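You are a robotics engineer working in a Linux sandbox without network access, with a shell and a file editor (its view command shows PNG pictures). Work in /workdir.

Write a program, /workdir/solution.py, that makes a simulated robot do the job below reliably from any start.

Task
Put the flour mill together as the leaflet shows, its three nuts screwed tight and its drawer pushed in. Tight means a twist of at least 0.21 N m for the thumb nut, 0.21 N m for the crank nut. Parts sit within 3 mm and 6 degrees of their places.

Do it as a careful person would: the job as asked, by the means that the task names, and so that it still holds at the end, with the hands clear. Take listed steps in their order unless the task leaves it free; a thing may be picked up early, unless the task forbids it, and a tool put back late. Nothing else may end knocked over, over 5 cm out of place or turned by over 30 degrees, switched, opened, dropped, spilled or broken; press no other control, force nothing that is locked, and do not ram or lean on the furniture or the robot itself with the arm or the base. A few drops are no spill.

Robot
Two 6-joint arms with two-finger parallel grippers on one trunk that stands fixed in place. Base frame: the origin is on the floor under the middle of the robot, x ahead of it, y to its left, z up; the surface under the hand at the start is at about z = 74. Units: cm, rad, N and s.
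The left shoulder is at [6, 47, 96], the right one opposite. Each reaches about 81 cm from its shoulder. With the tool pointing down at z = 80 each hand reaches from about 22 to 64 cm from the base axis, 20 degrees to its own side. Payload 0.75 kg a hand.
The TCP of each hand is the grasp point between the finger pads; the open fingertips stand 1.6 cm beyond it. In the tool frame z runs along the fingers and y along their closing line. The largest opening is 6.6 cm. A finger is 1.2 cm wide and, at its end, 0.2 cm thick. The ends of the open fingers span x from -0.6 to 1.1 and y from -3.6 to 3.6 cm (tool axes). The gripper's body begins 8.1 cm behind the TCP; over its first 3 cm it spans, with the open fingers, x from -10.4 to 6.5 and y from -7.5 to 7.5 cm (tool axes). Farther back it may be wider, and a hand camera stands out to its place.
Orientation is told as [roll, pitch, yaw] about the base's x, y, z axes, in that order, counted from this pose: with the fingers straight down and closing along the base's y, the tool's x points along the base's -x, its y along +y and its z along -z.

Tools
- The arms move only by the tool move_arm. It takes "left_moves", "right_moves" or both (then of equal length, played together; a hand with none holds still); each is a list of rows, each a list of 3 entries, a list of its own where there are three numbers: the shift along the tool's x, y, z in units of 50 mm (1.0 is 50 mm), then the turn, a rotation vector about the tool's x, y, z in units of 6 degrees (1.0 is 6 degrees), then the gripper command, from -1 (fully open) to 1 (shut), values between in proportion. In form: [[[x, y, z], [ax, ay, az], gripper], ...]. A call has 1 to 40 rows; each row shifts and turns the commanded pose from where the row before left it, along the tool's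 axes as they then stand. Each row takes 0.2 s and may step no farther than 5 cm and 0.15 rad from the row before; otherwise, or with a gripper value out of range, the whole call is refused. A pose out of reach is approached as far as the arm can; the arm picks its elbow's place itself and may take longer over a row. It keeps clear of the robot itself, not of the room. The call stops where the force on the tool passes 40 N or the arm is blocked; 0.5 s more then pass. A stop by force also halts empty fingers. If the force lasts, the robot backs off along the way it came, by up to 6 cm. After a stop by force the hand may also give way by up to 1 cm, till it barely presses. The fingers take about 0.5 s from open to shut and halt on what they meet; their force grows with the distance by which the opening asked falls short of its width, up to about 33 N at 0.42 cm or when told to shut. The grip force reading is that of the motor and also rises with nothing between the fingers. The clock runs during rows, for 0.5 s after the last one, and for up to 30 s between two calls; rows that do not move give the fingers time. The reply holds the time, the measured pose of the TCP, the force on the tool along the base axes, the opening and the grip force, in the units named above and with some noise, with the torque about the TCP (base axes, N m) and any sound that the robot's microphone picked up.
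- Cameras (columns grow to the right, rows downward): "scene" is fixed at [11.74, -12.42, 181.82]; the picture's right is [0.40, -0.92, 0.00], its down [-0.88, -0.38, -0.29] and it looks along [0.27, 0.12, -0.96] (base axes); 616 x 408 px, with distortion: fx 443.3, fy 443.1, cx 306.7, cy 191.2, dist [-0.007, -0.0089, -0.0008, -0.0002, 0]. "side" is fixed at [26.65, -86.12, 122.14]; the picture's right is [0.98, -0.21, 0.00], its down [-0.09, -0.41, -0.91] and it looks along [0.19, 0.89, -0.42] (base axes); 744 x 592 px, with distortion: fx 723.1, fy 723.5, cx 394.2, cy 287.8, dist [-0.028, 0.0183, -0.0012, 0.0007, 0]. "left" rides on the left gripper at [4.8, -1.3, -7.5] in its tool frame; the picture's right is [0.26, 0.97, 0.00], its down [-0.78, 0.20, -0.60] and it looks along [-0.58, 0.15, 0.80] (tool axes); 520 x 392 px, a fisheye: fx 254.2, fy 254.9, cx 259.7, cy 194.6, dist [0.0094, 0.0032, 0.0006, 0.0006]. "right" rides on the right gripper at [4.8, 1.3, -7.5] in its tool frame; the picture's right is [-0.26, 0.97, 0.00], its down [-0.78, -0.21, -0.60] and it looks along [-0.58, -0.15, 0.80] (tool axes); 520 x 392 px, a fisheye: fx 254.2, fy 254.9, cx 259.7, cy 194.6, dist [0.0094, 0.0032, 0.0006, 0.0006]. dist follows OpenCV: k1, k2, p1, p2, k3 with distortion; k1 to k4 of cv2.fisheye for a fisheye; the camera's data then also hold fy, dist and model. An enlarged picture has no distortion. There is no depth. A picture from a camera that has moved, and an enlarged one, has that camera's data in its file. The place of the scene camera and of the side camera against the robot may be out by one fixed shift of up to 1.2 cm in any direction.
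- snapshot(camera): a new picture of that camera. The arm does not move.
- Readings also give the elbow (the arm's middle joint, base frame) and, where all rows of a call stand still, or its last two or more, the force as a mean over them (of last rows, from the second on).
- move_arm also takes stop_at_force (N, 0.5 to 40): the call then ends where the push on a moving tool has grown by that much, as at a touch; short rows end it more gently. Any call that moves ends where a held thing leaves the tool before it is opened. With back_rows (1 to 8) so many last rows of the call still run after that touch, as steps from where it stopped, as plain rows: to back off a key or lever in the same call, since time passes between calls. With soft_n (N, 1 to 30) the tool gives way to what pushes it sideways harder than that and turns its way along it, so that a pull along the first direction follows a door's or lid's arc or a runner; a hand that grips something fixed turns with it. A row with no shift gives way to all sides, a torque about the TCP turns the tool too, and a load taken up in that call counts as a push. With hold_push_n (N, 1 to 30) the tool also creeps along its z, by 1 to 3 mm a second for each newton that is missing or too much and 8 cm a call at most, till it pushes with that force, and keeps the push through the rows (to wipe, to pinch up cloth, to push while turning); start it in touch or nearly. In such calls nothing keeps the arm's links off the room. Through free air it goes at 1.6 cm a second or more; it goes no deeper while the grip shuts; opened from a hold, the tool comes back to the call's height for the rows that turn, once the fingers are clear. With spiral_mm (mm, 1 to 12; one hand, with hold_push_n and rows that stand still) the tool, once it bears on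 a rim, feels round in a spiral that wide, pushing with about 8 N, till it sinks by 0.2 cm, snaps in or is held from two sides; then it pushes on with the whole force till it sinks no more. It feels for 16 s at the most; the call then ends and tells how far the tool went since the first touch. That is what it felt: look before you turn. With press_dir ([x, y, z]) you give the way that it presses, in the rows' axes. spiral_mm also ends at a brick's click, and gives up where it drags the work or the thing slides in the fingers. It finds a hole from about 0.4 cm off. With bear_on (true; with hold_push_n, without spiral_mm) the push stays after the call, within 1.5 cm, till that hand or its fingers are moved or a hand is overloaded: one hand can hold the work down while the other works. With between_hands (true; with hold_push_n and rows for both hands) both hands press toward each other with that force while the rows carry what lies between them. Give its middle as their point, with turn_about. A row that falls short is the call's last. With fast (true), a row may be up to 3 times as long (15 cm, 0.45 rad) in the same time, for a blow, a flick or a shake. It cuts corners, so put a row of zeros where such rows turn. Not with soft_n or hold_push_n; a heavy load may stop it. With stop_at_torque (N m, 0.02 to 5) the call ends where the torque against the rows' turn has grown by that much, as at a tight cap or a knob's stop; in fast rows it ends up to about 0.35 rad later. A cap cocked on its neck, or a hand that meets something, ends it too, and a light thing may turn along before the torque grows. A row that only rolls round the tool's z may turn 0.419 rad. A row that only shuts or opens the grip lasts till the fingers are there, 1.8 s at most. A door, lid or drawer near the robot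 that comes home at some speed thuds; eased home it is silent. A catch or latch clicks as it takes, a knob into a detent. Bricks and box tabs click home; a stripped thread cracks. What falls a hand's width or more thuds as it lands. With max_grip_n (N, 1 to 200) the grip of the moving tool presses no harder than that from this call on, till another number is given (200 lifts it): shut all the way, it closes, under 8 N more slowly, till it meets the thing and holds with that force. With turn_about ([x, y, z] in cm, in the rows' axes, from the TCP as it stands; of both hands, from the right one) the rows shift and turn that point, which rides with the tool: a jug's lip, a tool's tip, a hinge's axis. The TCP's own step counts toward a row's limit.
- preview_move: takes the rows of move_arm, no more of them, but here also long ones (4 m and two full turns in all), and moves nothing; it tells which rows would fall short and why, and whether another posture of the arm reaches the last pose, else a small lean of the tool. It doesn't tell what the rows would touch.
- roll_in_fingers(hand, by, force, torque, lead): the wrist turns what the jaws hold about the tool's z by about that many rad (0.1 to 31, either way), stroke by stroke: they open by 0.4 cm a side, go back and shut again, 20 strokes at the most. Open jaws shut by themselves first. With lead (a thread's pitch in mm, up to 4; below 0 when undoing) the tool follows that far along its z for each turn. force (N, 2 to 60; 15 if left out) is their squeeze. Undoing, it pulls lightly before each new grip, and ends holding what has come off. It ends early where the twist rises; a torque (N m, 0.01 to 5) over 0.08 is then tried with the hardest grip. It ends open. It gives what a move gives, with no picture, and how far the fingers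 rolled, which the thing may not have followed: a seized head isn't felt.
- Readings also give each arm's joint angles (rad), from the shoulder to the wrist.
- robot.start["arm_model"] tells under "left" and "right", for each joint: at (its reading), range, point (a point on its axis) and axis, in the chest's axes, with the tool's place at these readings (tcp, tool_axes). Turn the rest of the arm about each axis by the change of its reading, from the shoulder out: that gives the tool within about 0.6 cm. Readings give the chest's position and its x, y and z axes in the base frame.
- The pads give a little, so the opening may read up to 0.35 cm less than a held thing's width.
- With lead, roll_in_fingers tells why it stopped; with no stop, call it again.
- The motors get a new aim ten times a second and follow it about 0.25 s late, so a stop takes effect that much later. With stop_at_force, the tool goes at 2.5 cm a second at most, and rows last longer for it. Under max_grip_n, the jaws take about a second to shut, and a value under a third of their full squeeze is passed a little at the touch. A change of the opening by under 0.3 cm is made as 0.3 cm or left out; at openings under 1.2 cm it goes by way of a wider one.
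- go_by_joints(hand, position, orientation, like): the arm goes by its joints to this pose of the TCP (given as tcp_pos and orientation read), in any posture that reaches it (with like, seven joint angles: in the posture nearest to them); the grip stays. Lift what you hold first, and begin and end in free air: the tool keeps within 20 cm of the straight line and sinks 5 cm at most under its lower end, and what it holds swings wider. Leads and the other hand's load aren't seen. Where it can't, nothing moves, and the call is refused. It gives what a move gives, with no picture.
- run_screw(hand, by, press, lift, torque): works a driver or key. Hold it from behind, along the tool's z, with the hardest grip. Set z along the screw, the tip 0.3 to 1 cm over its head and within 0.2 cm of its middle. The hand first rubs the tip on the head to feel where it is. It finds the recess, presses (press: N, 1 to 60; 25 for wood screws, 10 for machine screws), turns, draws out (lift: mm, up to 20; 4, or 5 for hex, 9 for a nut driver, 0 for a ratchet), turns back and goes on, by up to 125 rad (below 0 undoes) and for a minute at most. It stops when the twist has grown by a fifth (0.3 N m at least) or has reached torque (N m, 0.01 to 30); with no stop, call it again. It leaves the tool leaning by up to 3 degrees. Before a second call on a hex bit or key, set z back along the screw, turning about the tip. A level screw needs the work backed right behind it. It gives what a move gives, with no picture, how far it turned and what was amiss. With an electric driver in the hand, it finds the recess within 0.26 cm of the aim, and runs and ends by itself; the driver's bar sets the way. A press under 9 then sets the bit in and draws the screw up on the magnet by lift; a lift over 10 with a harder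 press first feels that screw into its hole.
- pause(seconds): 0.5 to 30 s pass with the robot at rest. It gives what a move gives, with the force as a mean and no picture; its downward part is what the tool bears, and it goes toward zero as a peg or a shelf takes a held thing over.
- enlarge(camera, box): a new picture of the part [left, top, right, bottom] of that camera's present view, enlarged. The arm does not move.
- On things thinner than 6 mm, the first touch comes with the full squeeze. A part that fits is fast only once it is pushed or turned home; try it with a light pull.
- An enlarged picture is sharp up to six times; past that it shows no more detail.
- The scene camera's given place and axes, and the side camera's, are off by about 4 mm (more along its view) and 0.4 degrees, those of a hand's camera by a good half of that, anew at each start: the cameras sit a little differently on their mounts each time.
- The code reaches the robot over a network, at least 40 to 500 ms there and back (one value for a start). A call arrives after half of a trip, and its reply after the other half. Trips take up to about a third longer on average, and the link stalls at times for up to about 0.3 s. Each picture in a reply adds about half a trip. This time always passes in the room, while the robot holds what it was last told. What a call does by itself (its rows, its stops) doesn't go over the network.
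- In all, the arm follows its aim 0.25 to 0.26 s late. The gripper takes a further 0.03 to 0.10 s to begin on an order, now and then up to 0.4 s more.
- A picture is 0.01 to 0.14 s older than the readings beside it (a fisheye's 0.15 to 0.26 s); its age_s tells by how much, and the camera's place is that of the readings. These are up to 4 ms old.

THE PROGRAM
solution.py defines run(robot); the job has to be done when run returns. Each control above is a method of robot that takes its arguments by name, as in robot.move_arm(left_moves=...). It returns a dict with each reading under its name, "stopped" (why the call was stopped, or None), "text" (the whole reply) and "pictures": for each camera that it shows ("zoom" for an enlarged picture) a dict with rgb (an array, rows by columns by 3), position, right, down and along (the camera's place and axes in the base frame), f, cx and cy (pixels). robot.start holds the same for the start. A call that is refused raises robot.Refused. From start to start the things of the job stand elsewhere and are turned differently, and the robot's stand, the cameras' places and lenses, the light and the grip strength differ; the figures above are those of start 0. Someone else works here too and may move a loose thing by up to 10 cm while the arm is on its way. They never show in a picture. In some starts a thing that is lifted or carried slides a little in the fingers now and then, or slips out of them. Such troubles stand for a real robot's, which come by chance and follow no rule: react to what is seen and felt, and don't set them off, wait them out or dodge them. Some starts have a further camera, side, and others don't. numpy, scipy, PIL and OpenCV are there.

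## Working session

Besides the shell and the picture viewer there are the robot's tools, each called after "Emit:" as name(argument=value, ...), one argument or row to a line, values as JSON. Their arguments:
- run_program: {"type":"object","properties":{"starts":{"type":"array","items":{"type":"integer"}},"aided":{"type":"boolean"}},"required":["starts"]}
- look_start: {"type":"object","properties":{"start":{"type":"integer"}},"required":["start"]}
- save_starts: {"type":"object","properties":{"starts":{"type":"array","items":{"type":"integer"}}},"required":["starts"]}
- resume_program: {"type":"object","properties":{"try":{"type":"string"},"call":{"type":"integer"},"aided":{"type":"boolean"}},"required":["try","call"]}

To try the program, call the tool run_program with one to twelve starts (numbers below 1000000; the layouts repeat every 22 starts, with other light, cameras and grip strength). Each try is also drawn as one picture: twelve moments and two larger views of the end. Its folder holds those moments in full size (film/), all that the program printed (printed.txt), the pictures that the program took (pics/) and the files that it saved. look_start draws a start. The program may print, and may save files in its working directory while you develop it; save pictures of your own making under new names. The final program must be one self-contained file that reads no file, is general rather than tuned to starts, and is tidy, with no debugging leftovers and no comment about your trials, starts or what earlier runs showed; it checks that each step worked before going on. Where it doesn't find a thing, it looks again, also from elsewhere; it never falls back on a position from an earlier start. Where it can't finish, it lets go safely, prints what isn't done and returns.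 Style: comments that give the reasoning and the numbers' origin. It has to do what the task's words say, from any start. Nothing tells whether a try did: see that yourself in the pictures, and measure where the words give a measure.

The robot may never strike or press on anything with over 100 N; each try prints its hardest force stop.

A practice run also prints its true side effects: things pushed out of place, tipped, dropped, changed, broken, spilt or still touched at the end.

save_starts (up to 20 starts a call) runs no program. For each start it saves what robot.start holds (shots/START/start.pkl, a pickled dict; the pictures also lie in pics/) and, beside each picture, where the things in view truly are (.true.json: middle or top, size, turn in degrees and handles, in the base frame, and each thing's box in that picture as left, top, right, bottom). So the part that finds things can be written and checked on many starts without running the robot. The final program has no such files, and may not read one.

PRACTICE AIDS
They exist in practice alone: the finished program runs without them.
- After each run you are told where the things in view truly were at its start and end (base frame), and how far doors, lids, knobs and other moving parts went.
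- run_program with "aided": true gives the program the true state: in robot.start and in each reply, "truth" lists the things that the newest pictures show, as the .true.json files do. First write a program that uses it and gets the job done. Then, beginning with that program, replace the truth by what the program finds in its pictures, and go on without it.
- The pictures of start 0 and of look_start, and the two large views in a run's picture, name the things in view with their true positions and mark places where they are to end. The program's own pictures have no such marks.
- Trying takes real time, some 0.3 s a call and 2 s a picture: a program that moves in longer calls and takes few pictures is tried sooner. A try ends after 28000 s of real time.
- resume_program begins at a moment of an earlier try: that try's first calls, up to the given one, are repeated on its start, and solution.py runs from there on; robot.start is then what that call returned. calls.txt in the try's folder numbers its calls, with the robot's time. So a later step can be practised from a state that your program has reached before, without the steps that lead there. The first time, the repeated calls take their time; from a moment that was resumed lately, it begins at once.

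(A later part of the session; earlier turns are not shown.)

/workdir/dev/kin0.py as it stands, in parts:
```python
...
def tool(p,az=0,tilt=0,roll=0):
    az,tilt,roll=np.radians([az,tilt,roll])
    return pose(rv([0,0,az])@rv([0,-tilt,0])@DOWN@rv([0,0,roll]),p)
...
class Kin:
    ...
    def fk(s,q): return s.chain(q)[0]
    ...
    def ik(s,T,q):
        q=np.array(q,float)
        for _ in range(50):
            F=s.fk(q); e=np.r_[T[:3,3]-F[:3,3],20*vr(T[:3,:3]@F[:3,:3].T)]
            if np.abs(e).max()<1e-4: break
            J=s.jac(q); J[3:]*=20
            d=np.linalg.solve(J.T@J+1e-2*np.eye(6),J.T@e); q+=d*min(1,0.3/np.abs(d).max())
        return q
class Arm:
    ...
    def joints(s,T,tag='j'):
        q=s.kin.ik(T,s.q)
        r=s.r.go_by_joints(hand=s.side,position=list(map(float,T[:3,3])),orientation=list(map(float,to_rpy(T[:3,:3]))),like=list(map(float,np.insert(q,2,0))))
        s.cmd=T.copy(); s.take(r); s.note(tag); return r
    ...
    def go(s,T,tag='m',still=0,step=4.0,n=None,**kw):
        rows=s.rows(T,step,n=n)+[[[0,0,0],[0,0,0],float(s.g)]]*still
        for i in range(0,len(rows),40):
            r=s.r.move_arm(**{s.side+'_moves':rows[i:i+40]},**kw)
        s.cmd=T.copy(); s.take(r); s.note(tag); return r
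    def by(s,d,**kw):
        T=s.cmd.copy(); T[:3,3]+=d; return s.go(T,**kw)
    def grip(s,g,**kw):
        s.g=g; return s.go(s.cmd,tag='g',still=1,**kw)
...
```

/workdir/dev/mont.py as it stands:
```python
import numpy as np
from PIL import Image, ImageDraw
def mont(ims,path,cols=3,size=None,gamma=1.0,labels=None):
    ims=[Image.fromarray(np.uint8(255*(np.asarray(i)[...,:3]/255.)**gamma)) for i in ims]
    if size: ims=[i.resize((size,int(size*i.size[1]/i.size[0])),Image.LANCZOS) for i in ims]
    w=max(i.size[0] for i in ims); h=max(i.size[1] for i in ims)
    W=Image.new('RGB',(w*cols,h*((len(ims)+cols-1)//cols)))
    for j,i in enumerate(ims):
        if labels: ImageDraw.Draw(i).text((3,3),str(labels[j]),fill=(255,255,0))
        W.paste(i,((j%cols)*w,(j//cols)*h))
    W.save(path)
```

View /tmp/m.png

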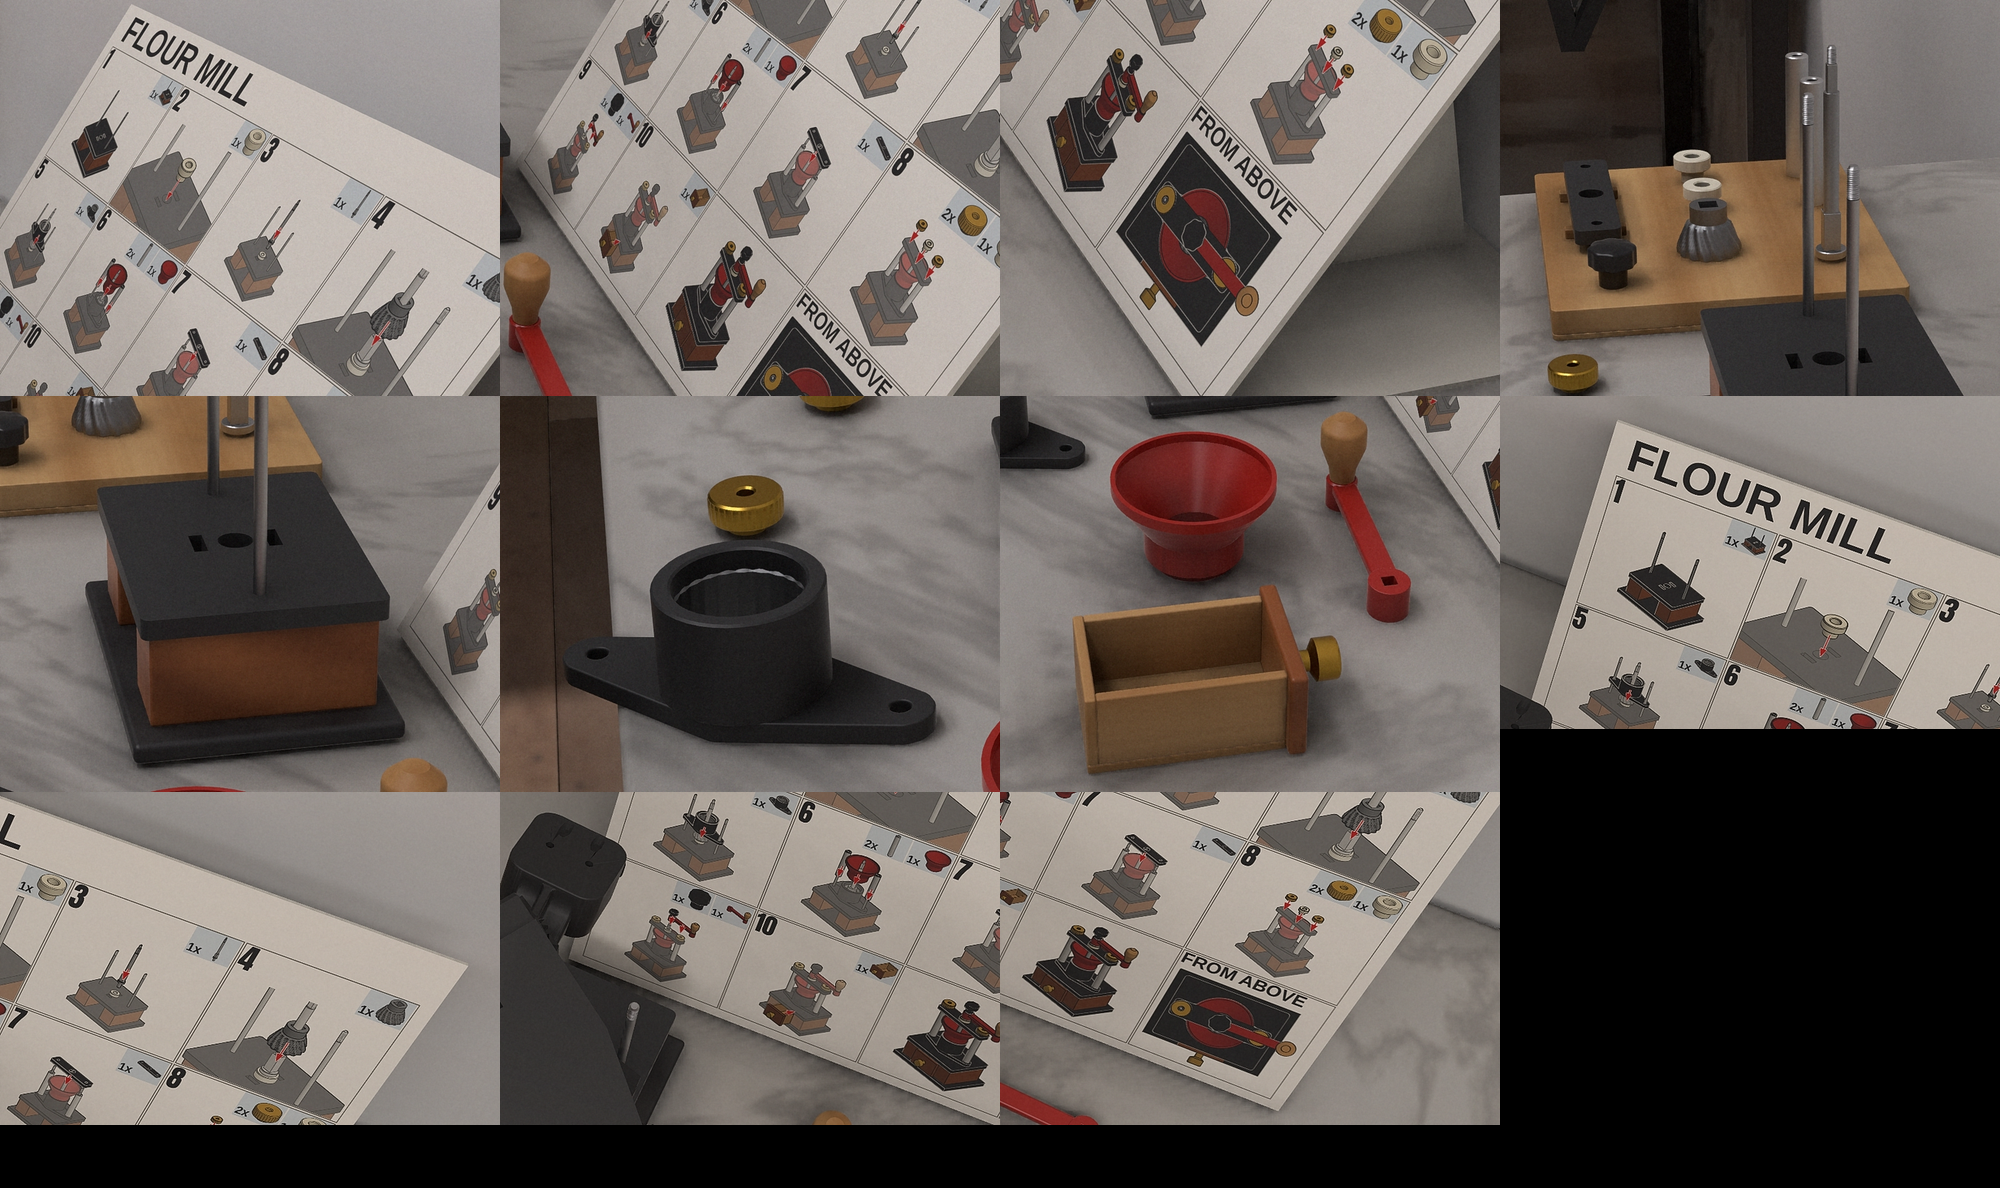

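```bash
cd /workdir && python -c "
import sys; sys.path.insert(0,'dev')
from mont import *
import numpy as np, pickle
o=pickle.load(open('runs/007_start0/out.pkl','rb'))
ks=[k for k in o if k[0]=='grip' and o[k] is not None]
mont([o[k]['rgb'] for k in ks],'/tmp/m.png',4,500,gamma=0.55,labels=ks)
o=pickle.load(open('runs/007_start3/out.pkl','rb'))
ks=[k for k in o if k[0]=='grip' and o[k] is not None]
mont([o[k]['rgb'] for k in ks],'/tmp/m2.png',4,500,gamma=0.55,labels=ks)
"; python - <<'E'
import json,glob,numpy as np,pickle
for s in range(22):
    th={}
    for f in sorted(glob.glob(f'/workdir/shots/{s}/pics/*.true.json')):
        for t in json.load(open(f))['things']:
            th[(t['name'],tuple(t['centre']))]=t
    d={}
    for (n,c),t in th.items(): d.setdefault(n,[]).append(t)
    f=lambda n:' '.join('(%3.0f,%3.0f|%4.0f)'%(t['centre'][0],t['centre'][1],t['yaw']) for t in d.get(n,[]))
    print('%2d'%s,'B',f('flour mill base'),'brd',f('mill parts board'),'H',f('burr housing'),'hop',f('hopper'),'cr',f('crank'),'dr',f('flour drawer'),'tn',f('thumb nut'), [ (n,d[n][0]['centre'][:2]) for n in d if 'leaf' in n])
E
```

```text
 0 B ( 46, -2| -92) brd ( 46, 30| -93) H ( 29,-11| -30) hop ( 40,-25|-153) cr ( 49,-26|  87) dr ( 38,-36|  87) tn ( 35, 12|  65) ( 30,  2| -32) []
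 1 B ( 47,  4| -89) brd ( 41, 33|-100) H ( 31,-23| -43) hop ( 32, -9|  73) cr ( 45,-22|  71) dr ( 44,-39|-135) tn ( 51,-12| 104) ( 32,  5| 103) []
 2 B ( 46, -8| -90) brd ( 53, 21| -92) H ( 45,-51| -67) hop ( 42,-33|  43) cr ( 32,-15|  -1) dr ( 33,-53| -14) tn ( 34, -8|-130) ( 61,  3| -34) []
 3 B ( 46,  8| -90) brd ( 45, 40| -89) H ( 30,-13| 111) hop ( 45,-12| -64) cr ( 49,-27| 113) dr ( 34,-29|  43) tn ( 28,  7| -85) ( 35,  2| 141) []
 4 B ( 51,  9| -93) brd ( 46, 39| -88) H ( 38,  6|-101) hop ( 52,-17|  25) cr ( 40,-40|  50) dr ( 38,-22|  23) tn ( 39,-10|  86) ( 46, 22|  80) []
 5 B ( 47,-12| -90) brd ( 41, 18| -84) H ( 32,-14| 118) hop ( 48,-29| -92) cr ( 36,-32| -74) dr ( 41,-56|-149) tn ( 35, -1|  69) ( 43,  1|  65) []
 6 B ( 47, -6| -90) brd  H ( 35,-15| -93) hop ( 46,-26| 178) cr ( 47,-41|  43) dr ( 33,-40| 108) tn ( 32, -2| 102) ( 36,-27| -29) [('flour mill leaflet', [64.9, -27.0])]
 7 B ( 47,  9| -89) brd ( 44, 34| -82) H ( 29,-12| -95) hop ( 40, -8|  95) cr ( 34,-37| 151) dr ( 40,-24|-168) tn ( 30,  6| 153) ( 34, 13| -78) []
 8 B ( 46,  1| -88) brd ( 40, 29| -94) H ( 32,-17| -93) hop ( 48,-19|  86) cr ( 40,-31| -83) dr ( 32,-36| 165) tn ( 55, 12| 133) ( 33, -2| 103) []
 9 B ( 46, -6| -90) brd ( 38, 26| -90) H ( 31, -4| 135) hop ( 46,-30| 123) cr ( 34,-30| 131) dr ( 38,-50| -98) tn ( 51,-18|-164) ( 52,  8|  95) []
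10 B ( 47, -5|  93) brd  H ( 40,-42| 178) hop ( 48,-23|-103) cr ( 54,-50|  89) dr ( 40,-59| -13) tn ( 36,-10|  76) ( 36,-28| -35) []
11 B ( 51,-12| -90) brd ( 47, 18| -83) H ( 37,-39| -62) hop ( 53,-33|  60) cr ( 37,-20| 137) dr ( 51,-50|-151) tn ( 47,  1| 122) ( 36, -7| 178) []
12 B ( 56,  3| -90) brd  H ( 43,-22| -69) hop ( 56,-24|  79) cr ( 42, -1| 179) dr ( 51,-40|  30) tn ( 41, 14| 160) ( 40,  4| 150) [('flour mill leaflet', [74.5, -16.0])]
13 B ( 46, -2| -90) brd ( 39, 30| -90) H ( 32,-12| 117) hop ( 47,-19| -24) cr ( 48,-45|-136) dr ( 35,-37|-162) tn ( 34, 13|  95) ( 51, 11|  68) []
14 B ( 44, -5| -90) brd  H ( 31,-25|  94) hop ( 42,-22| 180) cr ( 32,-52| 114) dr ( 44,-50|-175) tn ( 33, -9| -72) ( 33,  6|-110) [('flour mill leaflet', [63.6, -20.1])]
15 B ( 54,  2| -90) brd  H ( 47,-20|  93) hop ( 57,-21| -96) cr ( 60,-34| -92) dr ( 46,-45| -29) tn ( 40,  4| 142) ( 41, -4|-167) []
16 B ( 51,-15| -87) brd  H ( 38,-29|   5) hop ( 52,-33| -80) cr ( 55,-50|  89) dr ( 39,-51|  33) tn ( 38,-13| -87) ( 39, -7|   9) []
17 B ( 47, -1| -87) brd ( 52, 28| -82) H ( 37,-27|  15) hop ( 32,  4| 134) cr ( 50,-45| -88) dr ( 37,-47| 114) tn ( 32,-17| -45) ( 60,  5|  45) []
18 B ( 47, -3| -89) brd ( 48, 24| -88) H ( 31,-25| 119) hop ( 45,-22| -83) cr ( 52,-39| -97) dr ( 39,-40| -86) tn ( 32,-14|  20) ( 36, -8|-155) []
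19 B ( 57, 11| -92) brd ( 61, 37| -95) H ( 42,-18| 100) hop ( 54, -6|  66) cr ( 42,  7|  28) dr ( 46,-36| -15) tn ( 42, -5| 101) ( 42, 17|  78) []
20 B ( 54,  2| -90) brd ( 51, 29| -83) H ( 44,-28|-120) hop ( 58,-26|  32) cr ( 42,-12| 157) dr ( 53,-48| 171) tn ( 41, -2|  27) ( 40, 10|  38) []
21 B ( 46, -9| -90) brd ( 45, 28| -85) H ( 34,-26|  34) hop ( 32, -9| -94) cr ( 47,-46| 116) dr ( 34,-42| 158) tn ( 36,  5|-174) ( 55,  4|-175) []
```

View /tmp/m.png

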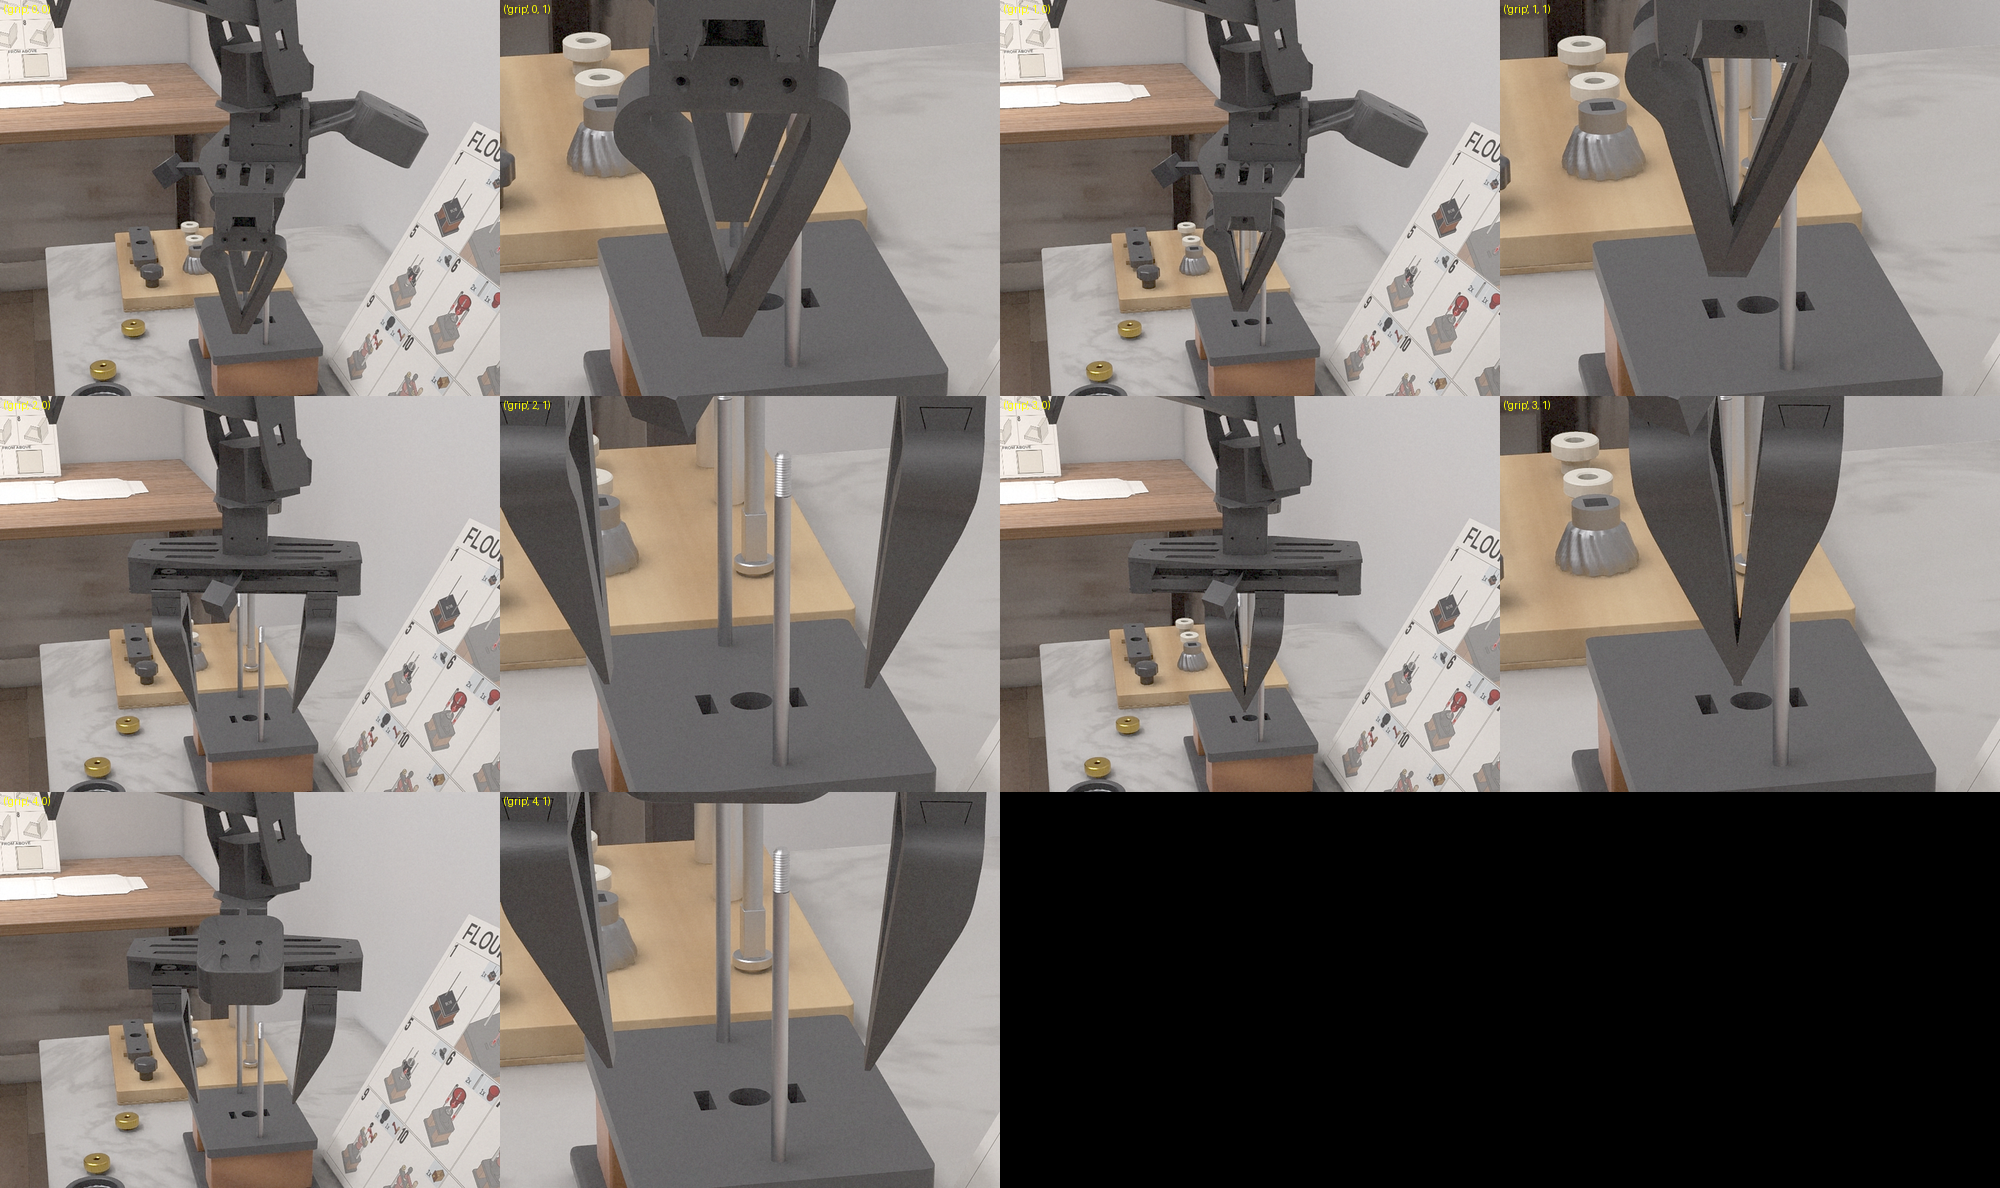

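```bash
cd /workdir && cat > solution.py <<'E'
import sys; sys.path.insert(0,'/workdir/dev')
from kin0 import *
def run(robot):
    log=[]; R=Arm(robot,'right',log); L=Arm(robot,'left',log); out={'start':{k:v for k,v in robot.start.items()},'shots':[]}
    R.joints(tool([25,-62,112],az=-40)); L.joints(tool([25,62,112],az=40))
    out['truth']=robot.snapshot(camera='scene')['truth']
    b=[t for t in out['truth'] if 'base' in t['name']][0]['centre']
    rng=np.random.default_rng(1)
    def shot(A,tag,zoomed=False):
        p=robot.snapshot(camera=A.side)['pictures'][A.side]
        z=robot.enlarge(camera=A.side,box=[150,100,400,260])['pictures']['zoom'] if zoomed else None
        out['shots'].append(dict(side=A.side,tag=tag,pic=p,zoom=z,T=A.T,q=A.q,gap=A.gap,cmd=A.cmd.copy(),F=A.F))
    for A,s in ((R,-1),(L,1)):
        A.joints(tool([b[0]-6,b[1]+s*6,100],az=-s*35,tilt=15))
        for k,g in enumerate((-1,-0.5,0,0.5,1,-1)):
            A.grip(g); shot(A,'grip',True)
        # small steps back and forth: play in the joints
        for d in ([1,0,0],[-1,0,0],[0,1,0],[0,-1,0],[0,0,1],[0,0,-1]):
            A.by(np.array(d)*2.0,still=1); A.by(np.array(d)*-2.0,still=2); shot(A,'back')
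        for roll in (20,40,60,40,20,0,-20,-40,-20,0):
            A.go(tool([b[0]-6,b[1]+s*6,100],az=-s*35,tilt=15,roll=roll),still=2); shot(A,'roll')
        n=0
        while n<26:
            az=-s*rng.uniform(-10,80); tilt=rng.uniform(0,75); roll=rng.uniform(-30,30)
            T=tool([b[0]+rng.uniform(-14,2),b[1]+rng.uniform(-8,25)*s,rng.uniform(98,104)],az,tilt,roll)
            q=A.kin.ik(T,A.q)
            if np.abs(A.kin.fk(q)-T).max()>0.01 or (q<A.kin.rng[:,0]+.1).any() or (q>A.kin.rng[:,1]-.1).any() or abs(q[4])<0.25 or abs(q[3])>1.6 or T[0,3]+10*abs(T[0,0])>b[0]+8: continue
            try: A.joints(T)
            except robot.Refused as e: print('refused',e); n+=1; continue
            A.go(T,still=2); shot(A,'rand'); n+=1
        A.joints(tool([25,s*62,112],az=s*40))
    pickle.dump(out,open('out.pkl','wb'))
E
```

```text
(no output)
```

Emit:
run_program(
  starts=[0,3],
  aided=true,
)

```text
start 0: the program ran to its end; ended at 253 s after 275 calls; force stops 0; side effects: none; picture: runs/012_start0/film.png
truly, at the start (base frame, cm): flour mill base middle [46.5, -2.0, 83.5], turned -92.0 degrees; flour drawer middle [38.0, -36.5, 76.2], turned 87.0 degrees; bushing middle [46.3, 39.1, 76.9], turned -93.0 degrees; bushing middle [46.0, 33.1, 76.9], turned -93.0 degrees; spindle middle [52.5, 22.8, 82.1], turned -93.0 degrees; cone burr middle [45.1, 25.7, 77.6], turned -93.0 degrees; burr housing middle [29.4, -10.7, 76.3], turned -30.0 degrees; hopper middle [39.7, -24.7, 76.6], turned -153.0 degrees; spacer middle [53.8, 38.8, 80.4], turned -93.0 degrees; spacer middle [53.5, 32.8, 80.4], turned -93.0 degrees; bridge bar middle [38.5, 33.5, 77.2], turned -93.0 degrees; crank middle [48.8, -26.3, 76.9], turned 87.0 degrees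; thumb nut middle [34.8, 11.6, 74.7], turned 65.0 degrees; thumb nut middle [30.4, 1.7, 74.7], turned -32.0 degrees; crank nut middle [38.4, 21.5, 77.3], turned 87.0 degrees; mill parts board middle [45.9, 30.1, 76.0], turned -93.0 degrees
truly, at the end (base frame, cm): flour mill base middle [46.5, -2.0, 83.5], turned -92.0 degrees; flour drawer middle [38.0, -36.5, 76.2], turned 87.0 degrees; bushing middle [46.3, 39.1, 76.9], turned -93.0 degrees; bushing middle [46.0, 33.1, 76.9], turned -93.0 degrees; spindle middle [52.5, 22.8, 82.1], turned -93.0 degrees; cone burr middle [45.1, 25.7, 77.6], turned -93.0 degrees; burr housing middle [29.4, -10.7, 76.3], turned -30.0 degrees; hopper middle [39.7, -24.7, 76.6], turned -153.0 degrees; spacer middle [53.8, 38.8, 80.4], turned -93.0 degrees; spacer middle [53.5, 32.8, 80.4], turned -93.0 degrees; bridge bar middle [38.5, 33.5, 77.2], turned -93.0 degrees; crank middle [48.8, -26.3, 76.9], turned 87.0 degrees; thumb nut middle [34.8, 11.6, 74.7], turned 65.0 degrees; thumb nut middle [30.4, 1.7, 74.7], turned -32.0 degrees; crank nut middle [38.4, 21.5, 77.3], turned 87.0 degrees; pusher middle [36.1, -63.8, 79.6], turned -90.0 degrees

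start 3: the program ran to its end; ended at 303 s after 275 calls; force stops 0; side effects: none; picture: runs/012_start3/film.png
truly, at the start (base frame, cm): flour mill base middle [46.1, 8.0, 83.5], turned -90.0 degrees; flour drawer middle [33.8, -29.2, 76.2], turned 43.0 degrees; bushing middle [45.1, 49.3, 76.9], turned -89.0 degrees; bushing middle [45.2, 43.3, 76.9], turned -89.0 degrees; spindle middle [52.5, 33.5, 82.1], turned -89.0 degrees; cone burr middle [44.9, 35.8, 77.6], turned -89.0 degrees; burr housing middle [30.2, -12.7, 76.3], turned 111.0 degrees; hopper middle [44.6, -12.4, 76.6], turned -64.0 degrees; spacer middle [52.6, 49.5, 80.4], turned -89.0 degrees; spacer middle [52.7, 43.5, 80.4], turned -89.0 degrees; bridge bar middle [37.7, 43.2, 77.2], turned -89.0 degrees; crank middle [49.1, -27.1, 76.9], turned 113.0 degrees; thumb nut middle [27.8, 7.3, 74.7], turned -85.0 degrees; thumb nut middle [34.7, 1.7, 74.7], turned 141.0 degrees; crank nut middle [38.5, 31.2, 77.3], turned 91.0 degrees; mill parts board middle [45.3, 40.3, 76.0], turned -89.0 degrees
truly, at the end (base frame, cm): flour mill base middle [46.1, 8.0, 83.5], turned -90.0 degrees; flour drawer middle [33.8, -29.2, 76.2], turned 43.0 degrees; bushing middle [45.1, 49.3, 76.9], turned -89.0 degrees; bushing middle [45.2, 43.3, 76.9], turned -89.0 degrees; spindle middle [52.5, 33.5, 82.1], turned -89.0 degrees; cone burr middle [44.9, 35.8, 77.6], turned -89.0 degrees; burr housing middle [30.2, -12.7, 76.3], turned 111.0 degrees; hopper middle [44.6, -12.4, 76.6], turned -64.0 degrees; spacer middle [52.6, 49.5, 80.4], turned -89.0 degrees; spacer middle [52.7, 43.5, 80.4], turned -89.0 degrees; bridge bar middle [37.7, 43.2, 77.2], turned -89.0 degrees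; crank middle [49.1, -27.1, 76.9], turned 113.0 degrees; thumb nut middle [27.8, 7.3, 74.7], turned -85.0 degrees; thumb nut middle [34.7, 1.7, 74.7], turned 141.0 degrees; crank nut middle [38.5, 31.2, 77.3], turned 91.0 degrees; pusher middle [36.1, -53.8, 79.6], turned -90.0 degrees
```

```bash
cd /workdir && python -c "
import sys; sys.path.insert(0,'dev')
from mont import *
import numpy as np, pickle
o=pickle.load(open('runs/012_start0/out.pkl','rb'))
S=o['shots']
g=[s for s in S if s['tag']=='grip']
print([s['gap'] for s in g])
mont([g[0]['pic']['rgb'],g[2]['pic']['rgb'],g[4]['pic']['rgb'],g[0]['zoom']['rgb'],g[2]['zoom']['rgb'],g[4]['zoom']['rgb'],g[6]['pic']['rgb'],g[8]['pic']['rgb'],g[10]['zoom']['rgb']],'/tmp/m.png',3,660,gamma=0.55)
"
```

```text
[6.6, 5.02, 3.3, 1.72, 0.0, 6.6, 6.6, 5.02, 3.3, 1.72, 0.0, 6.6]
```

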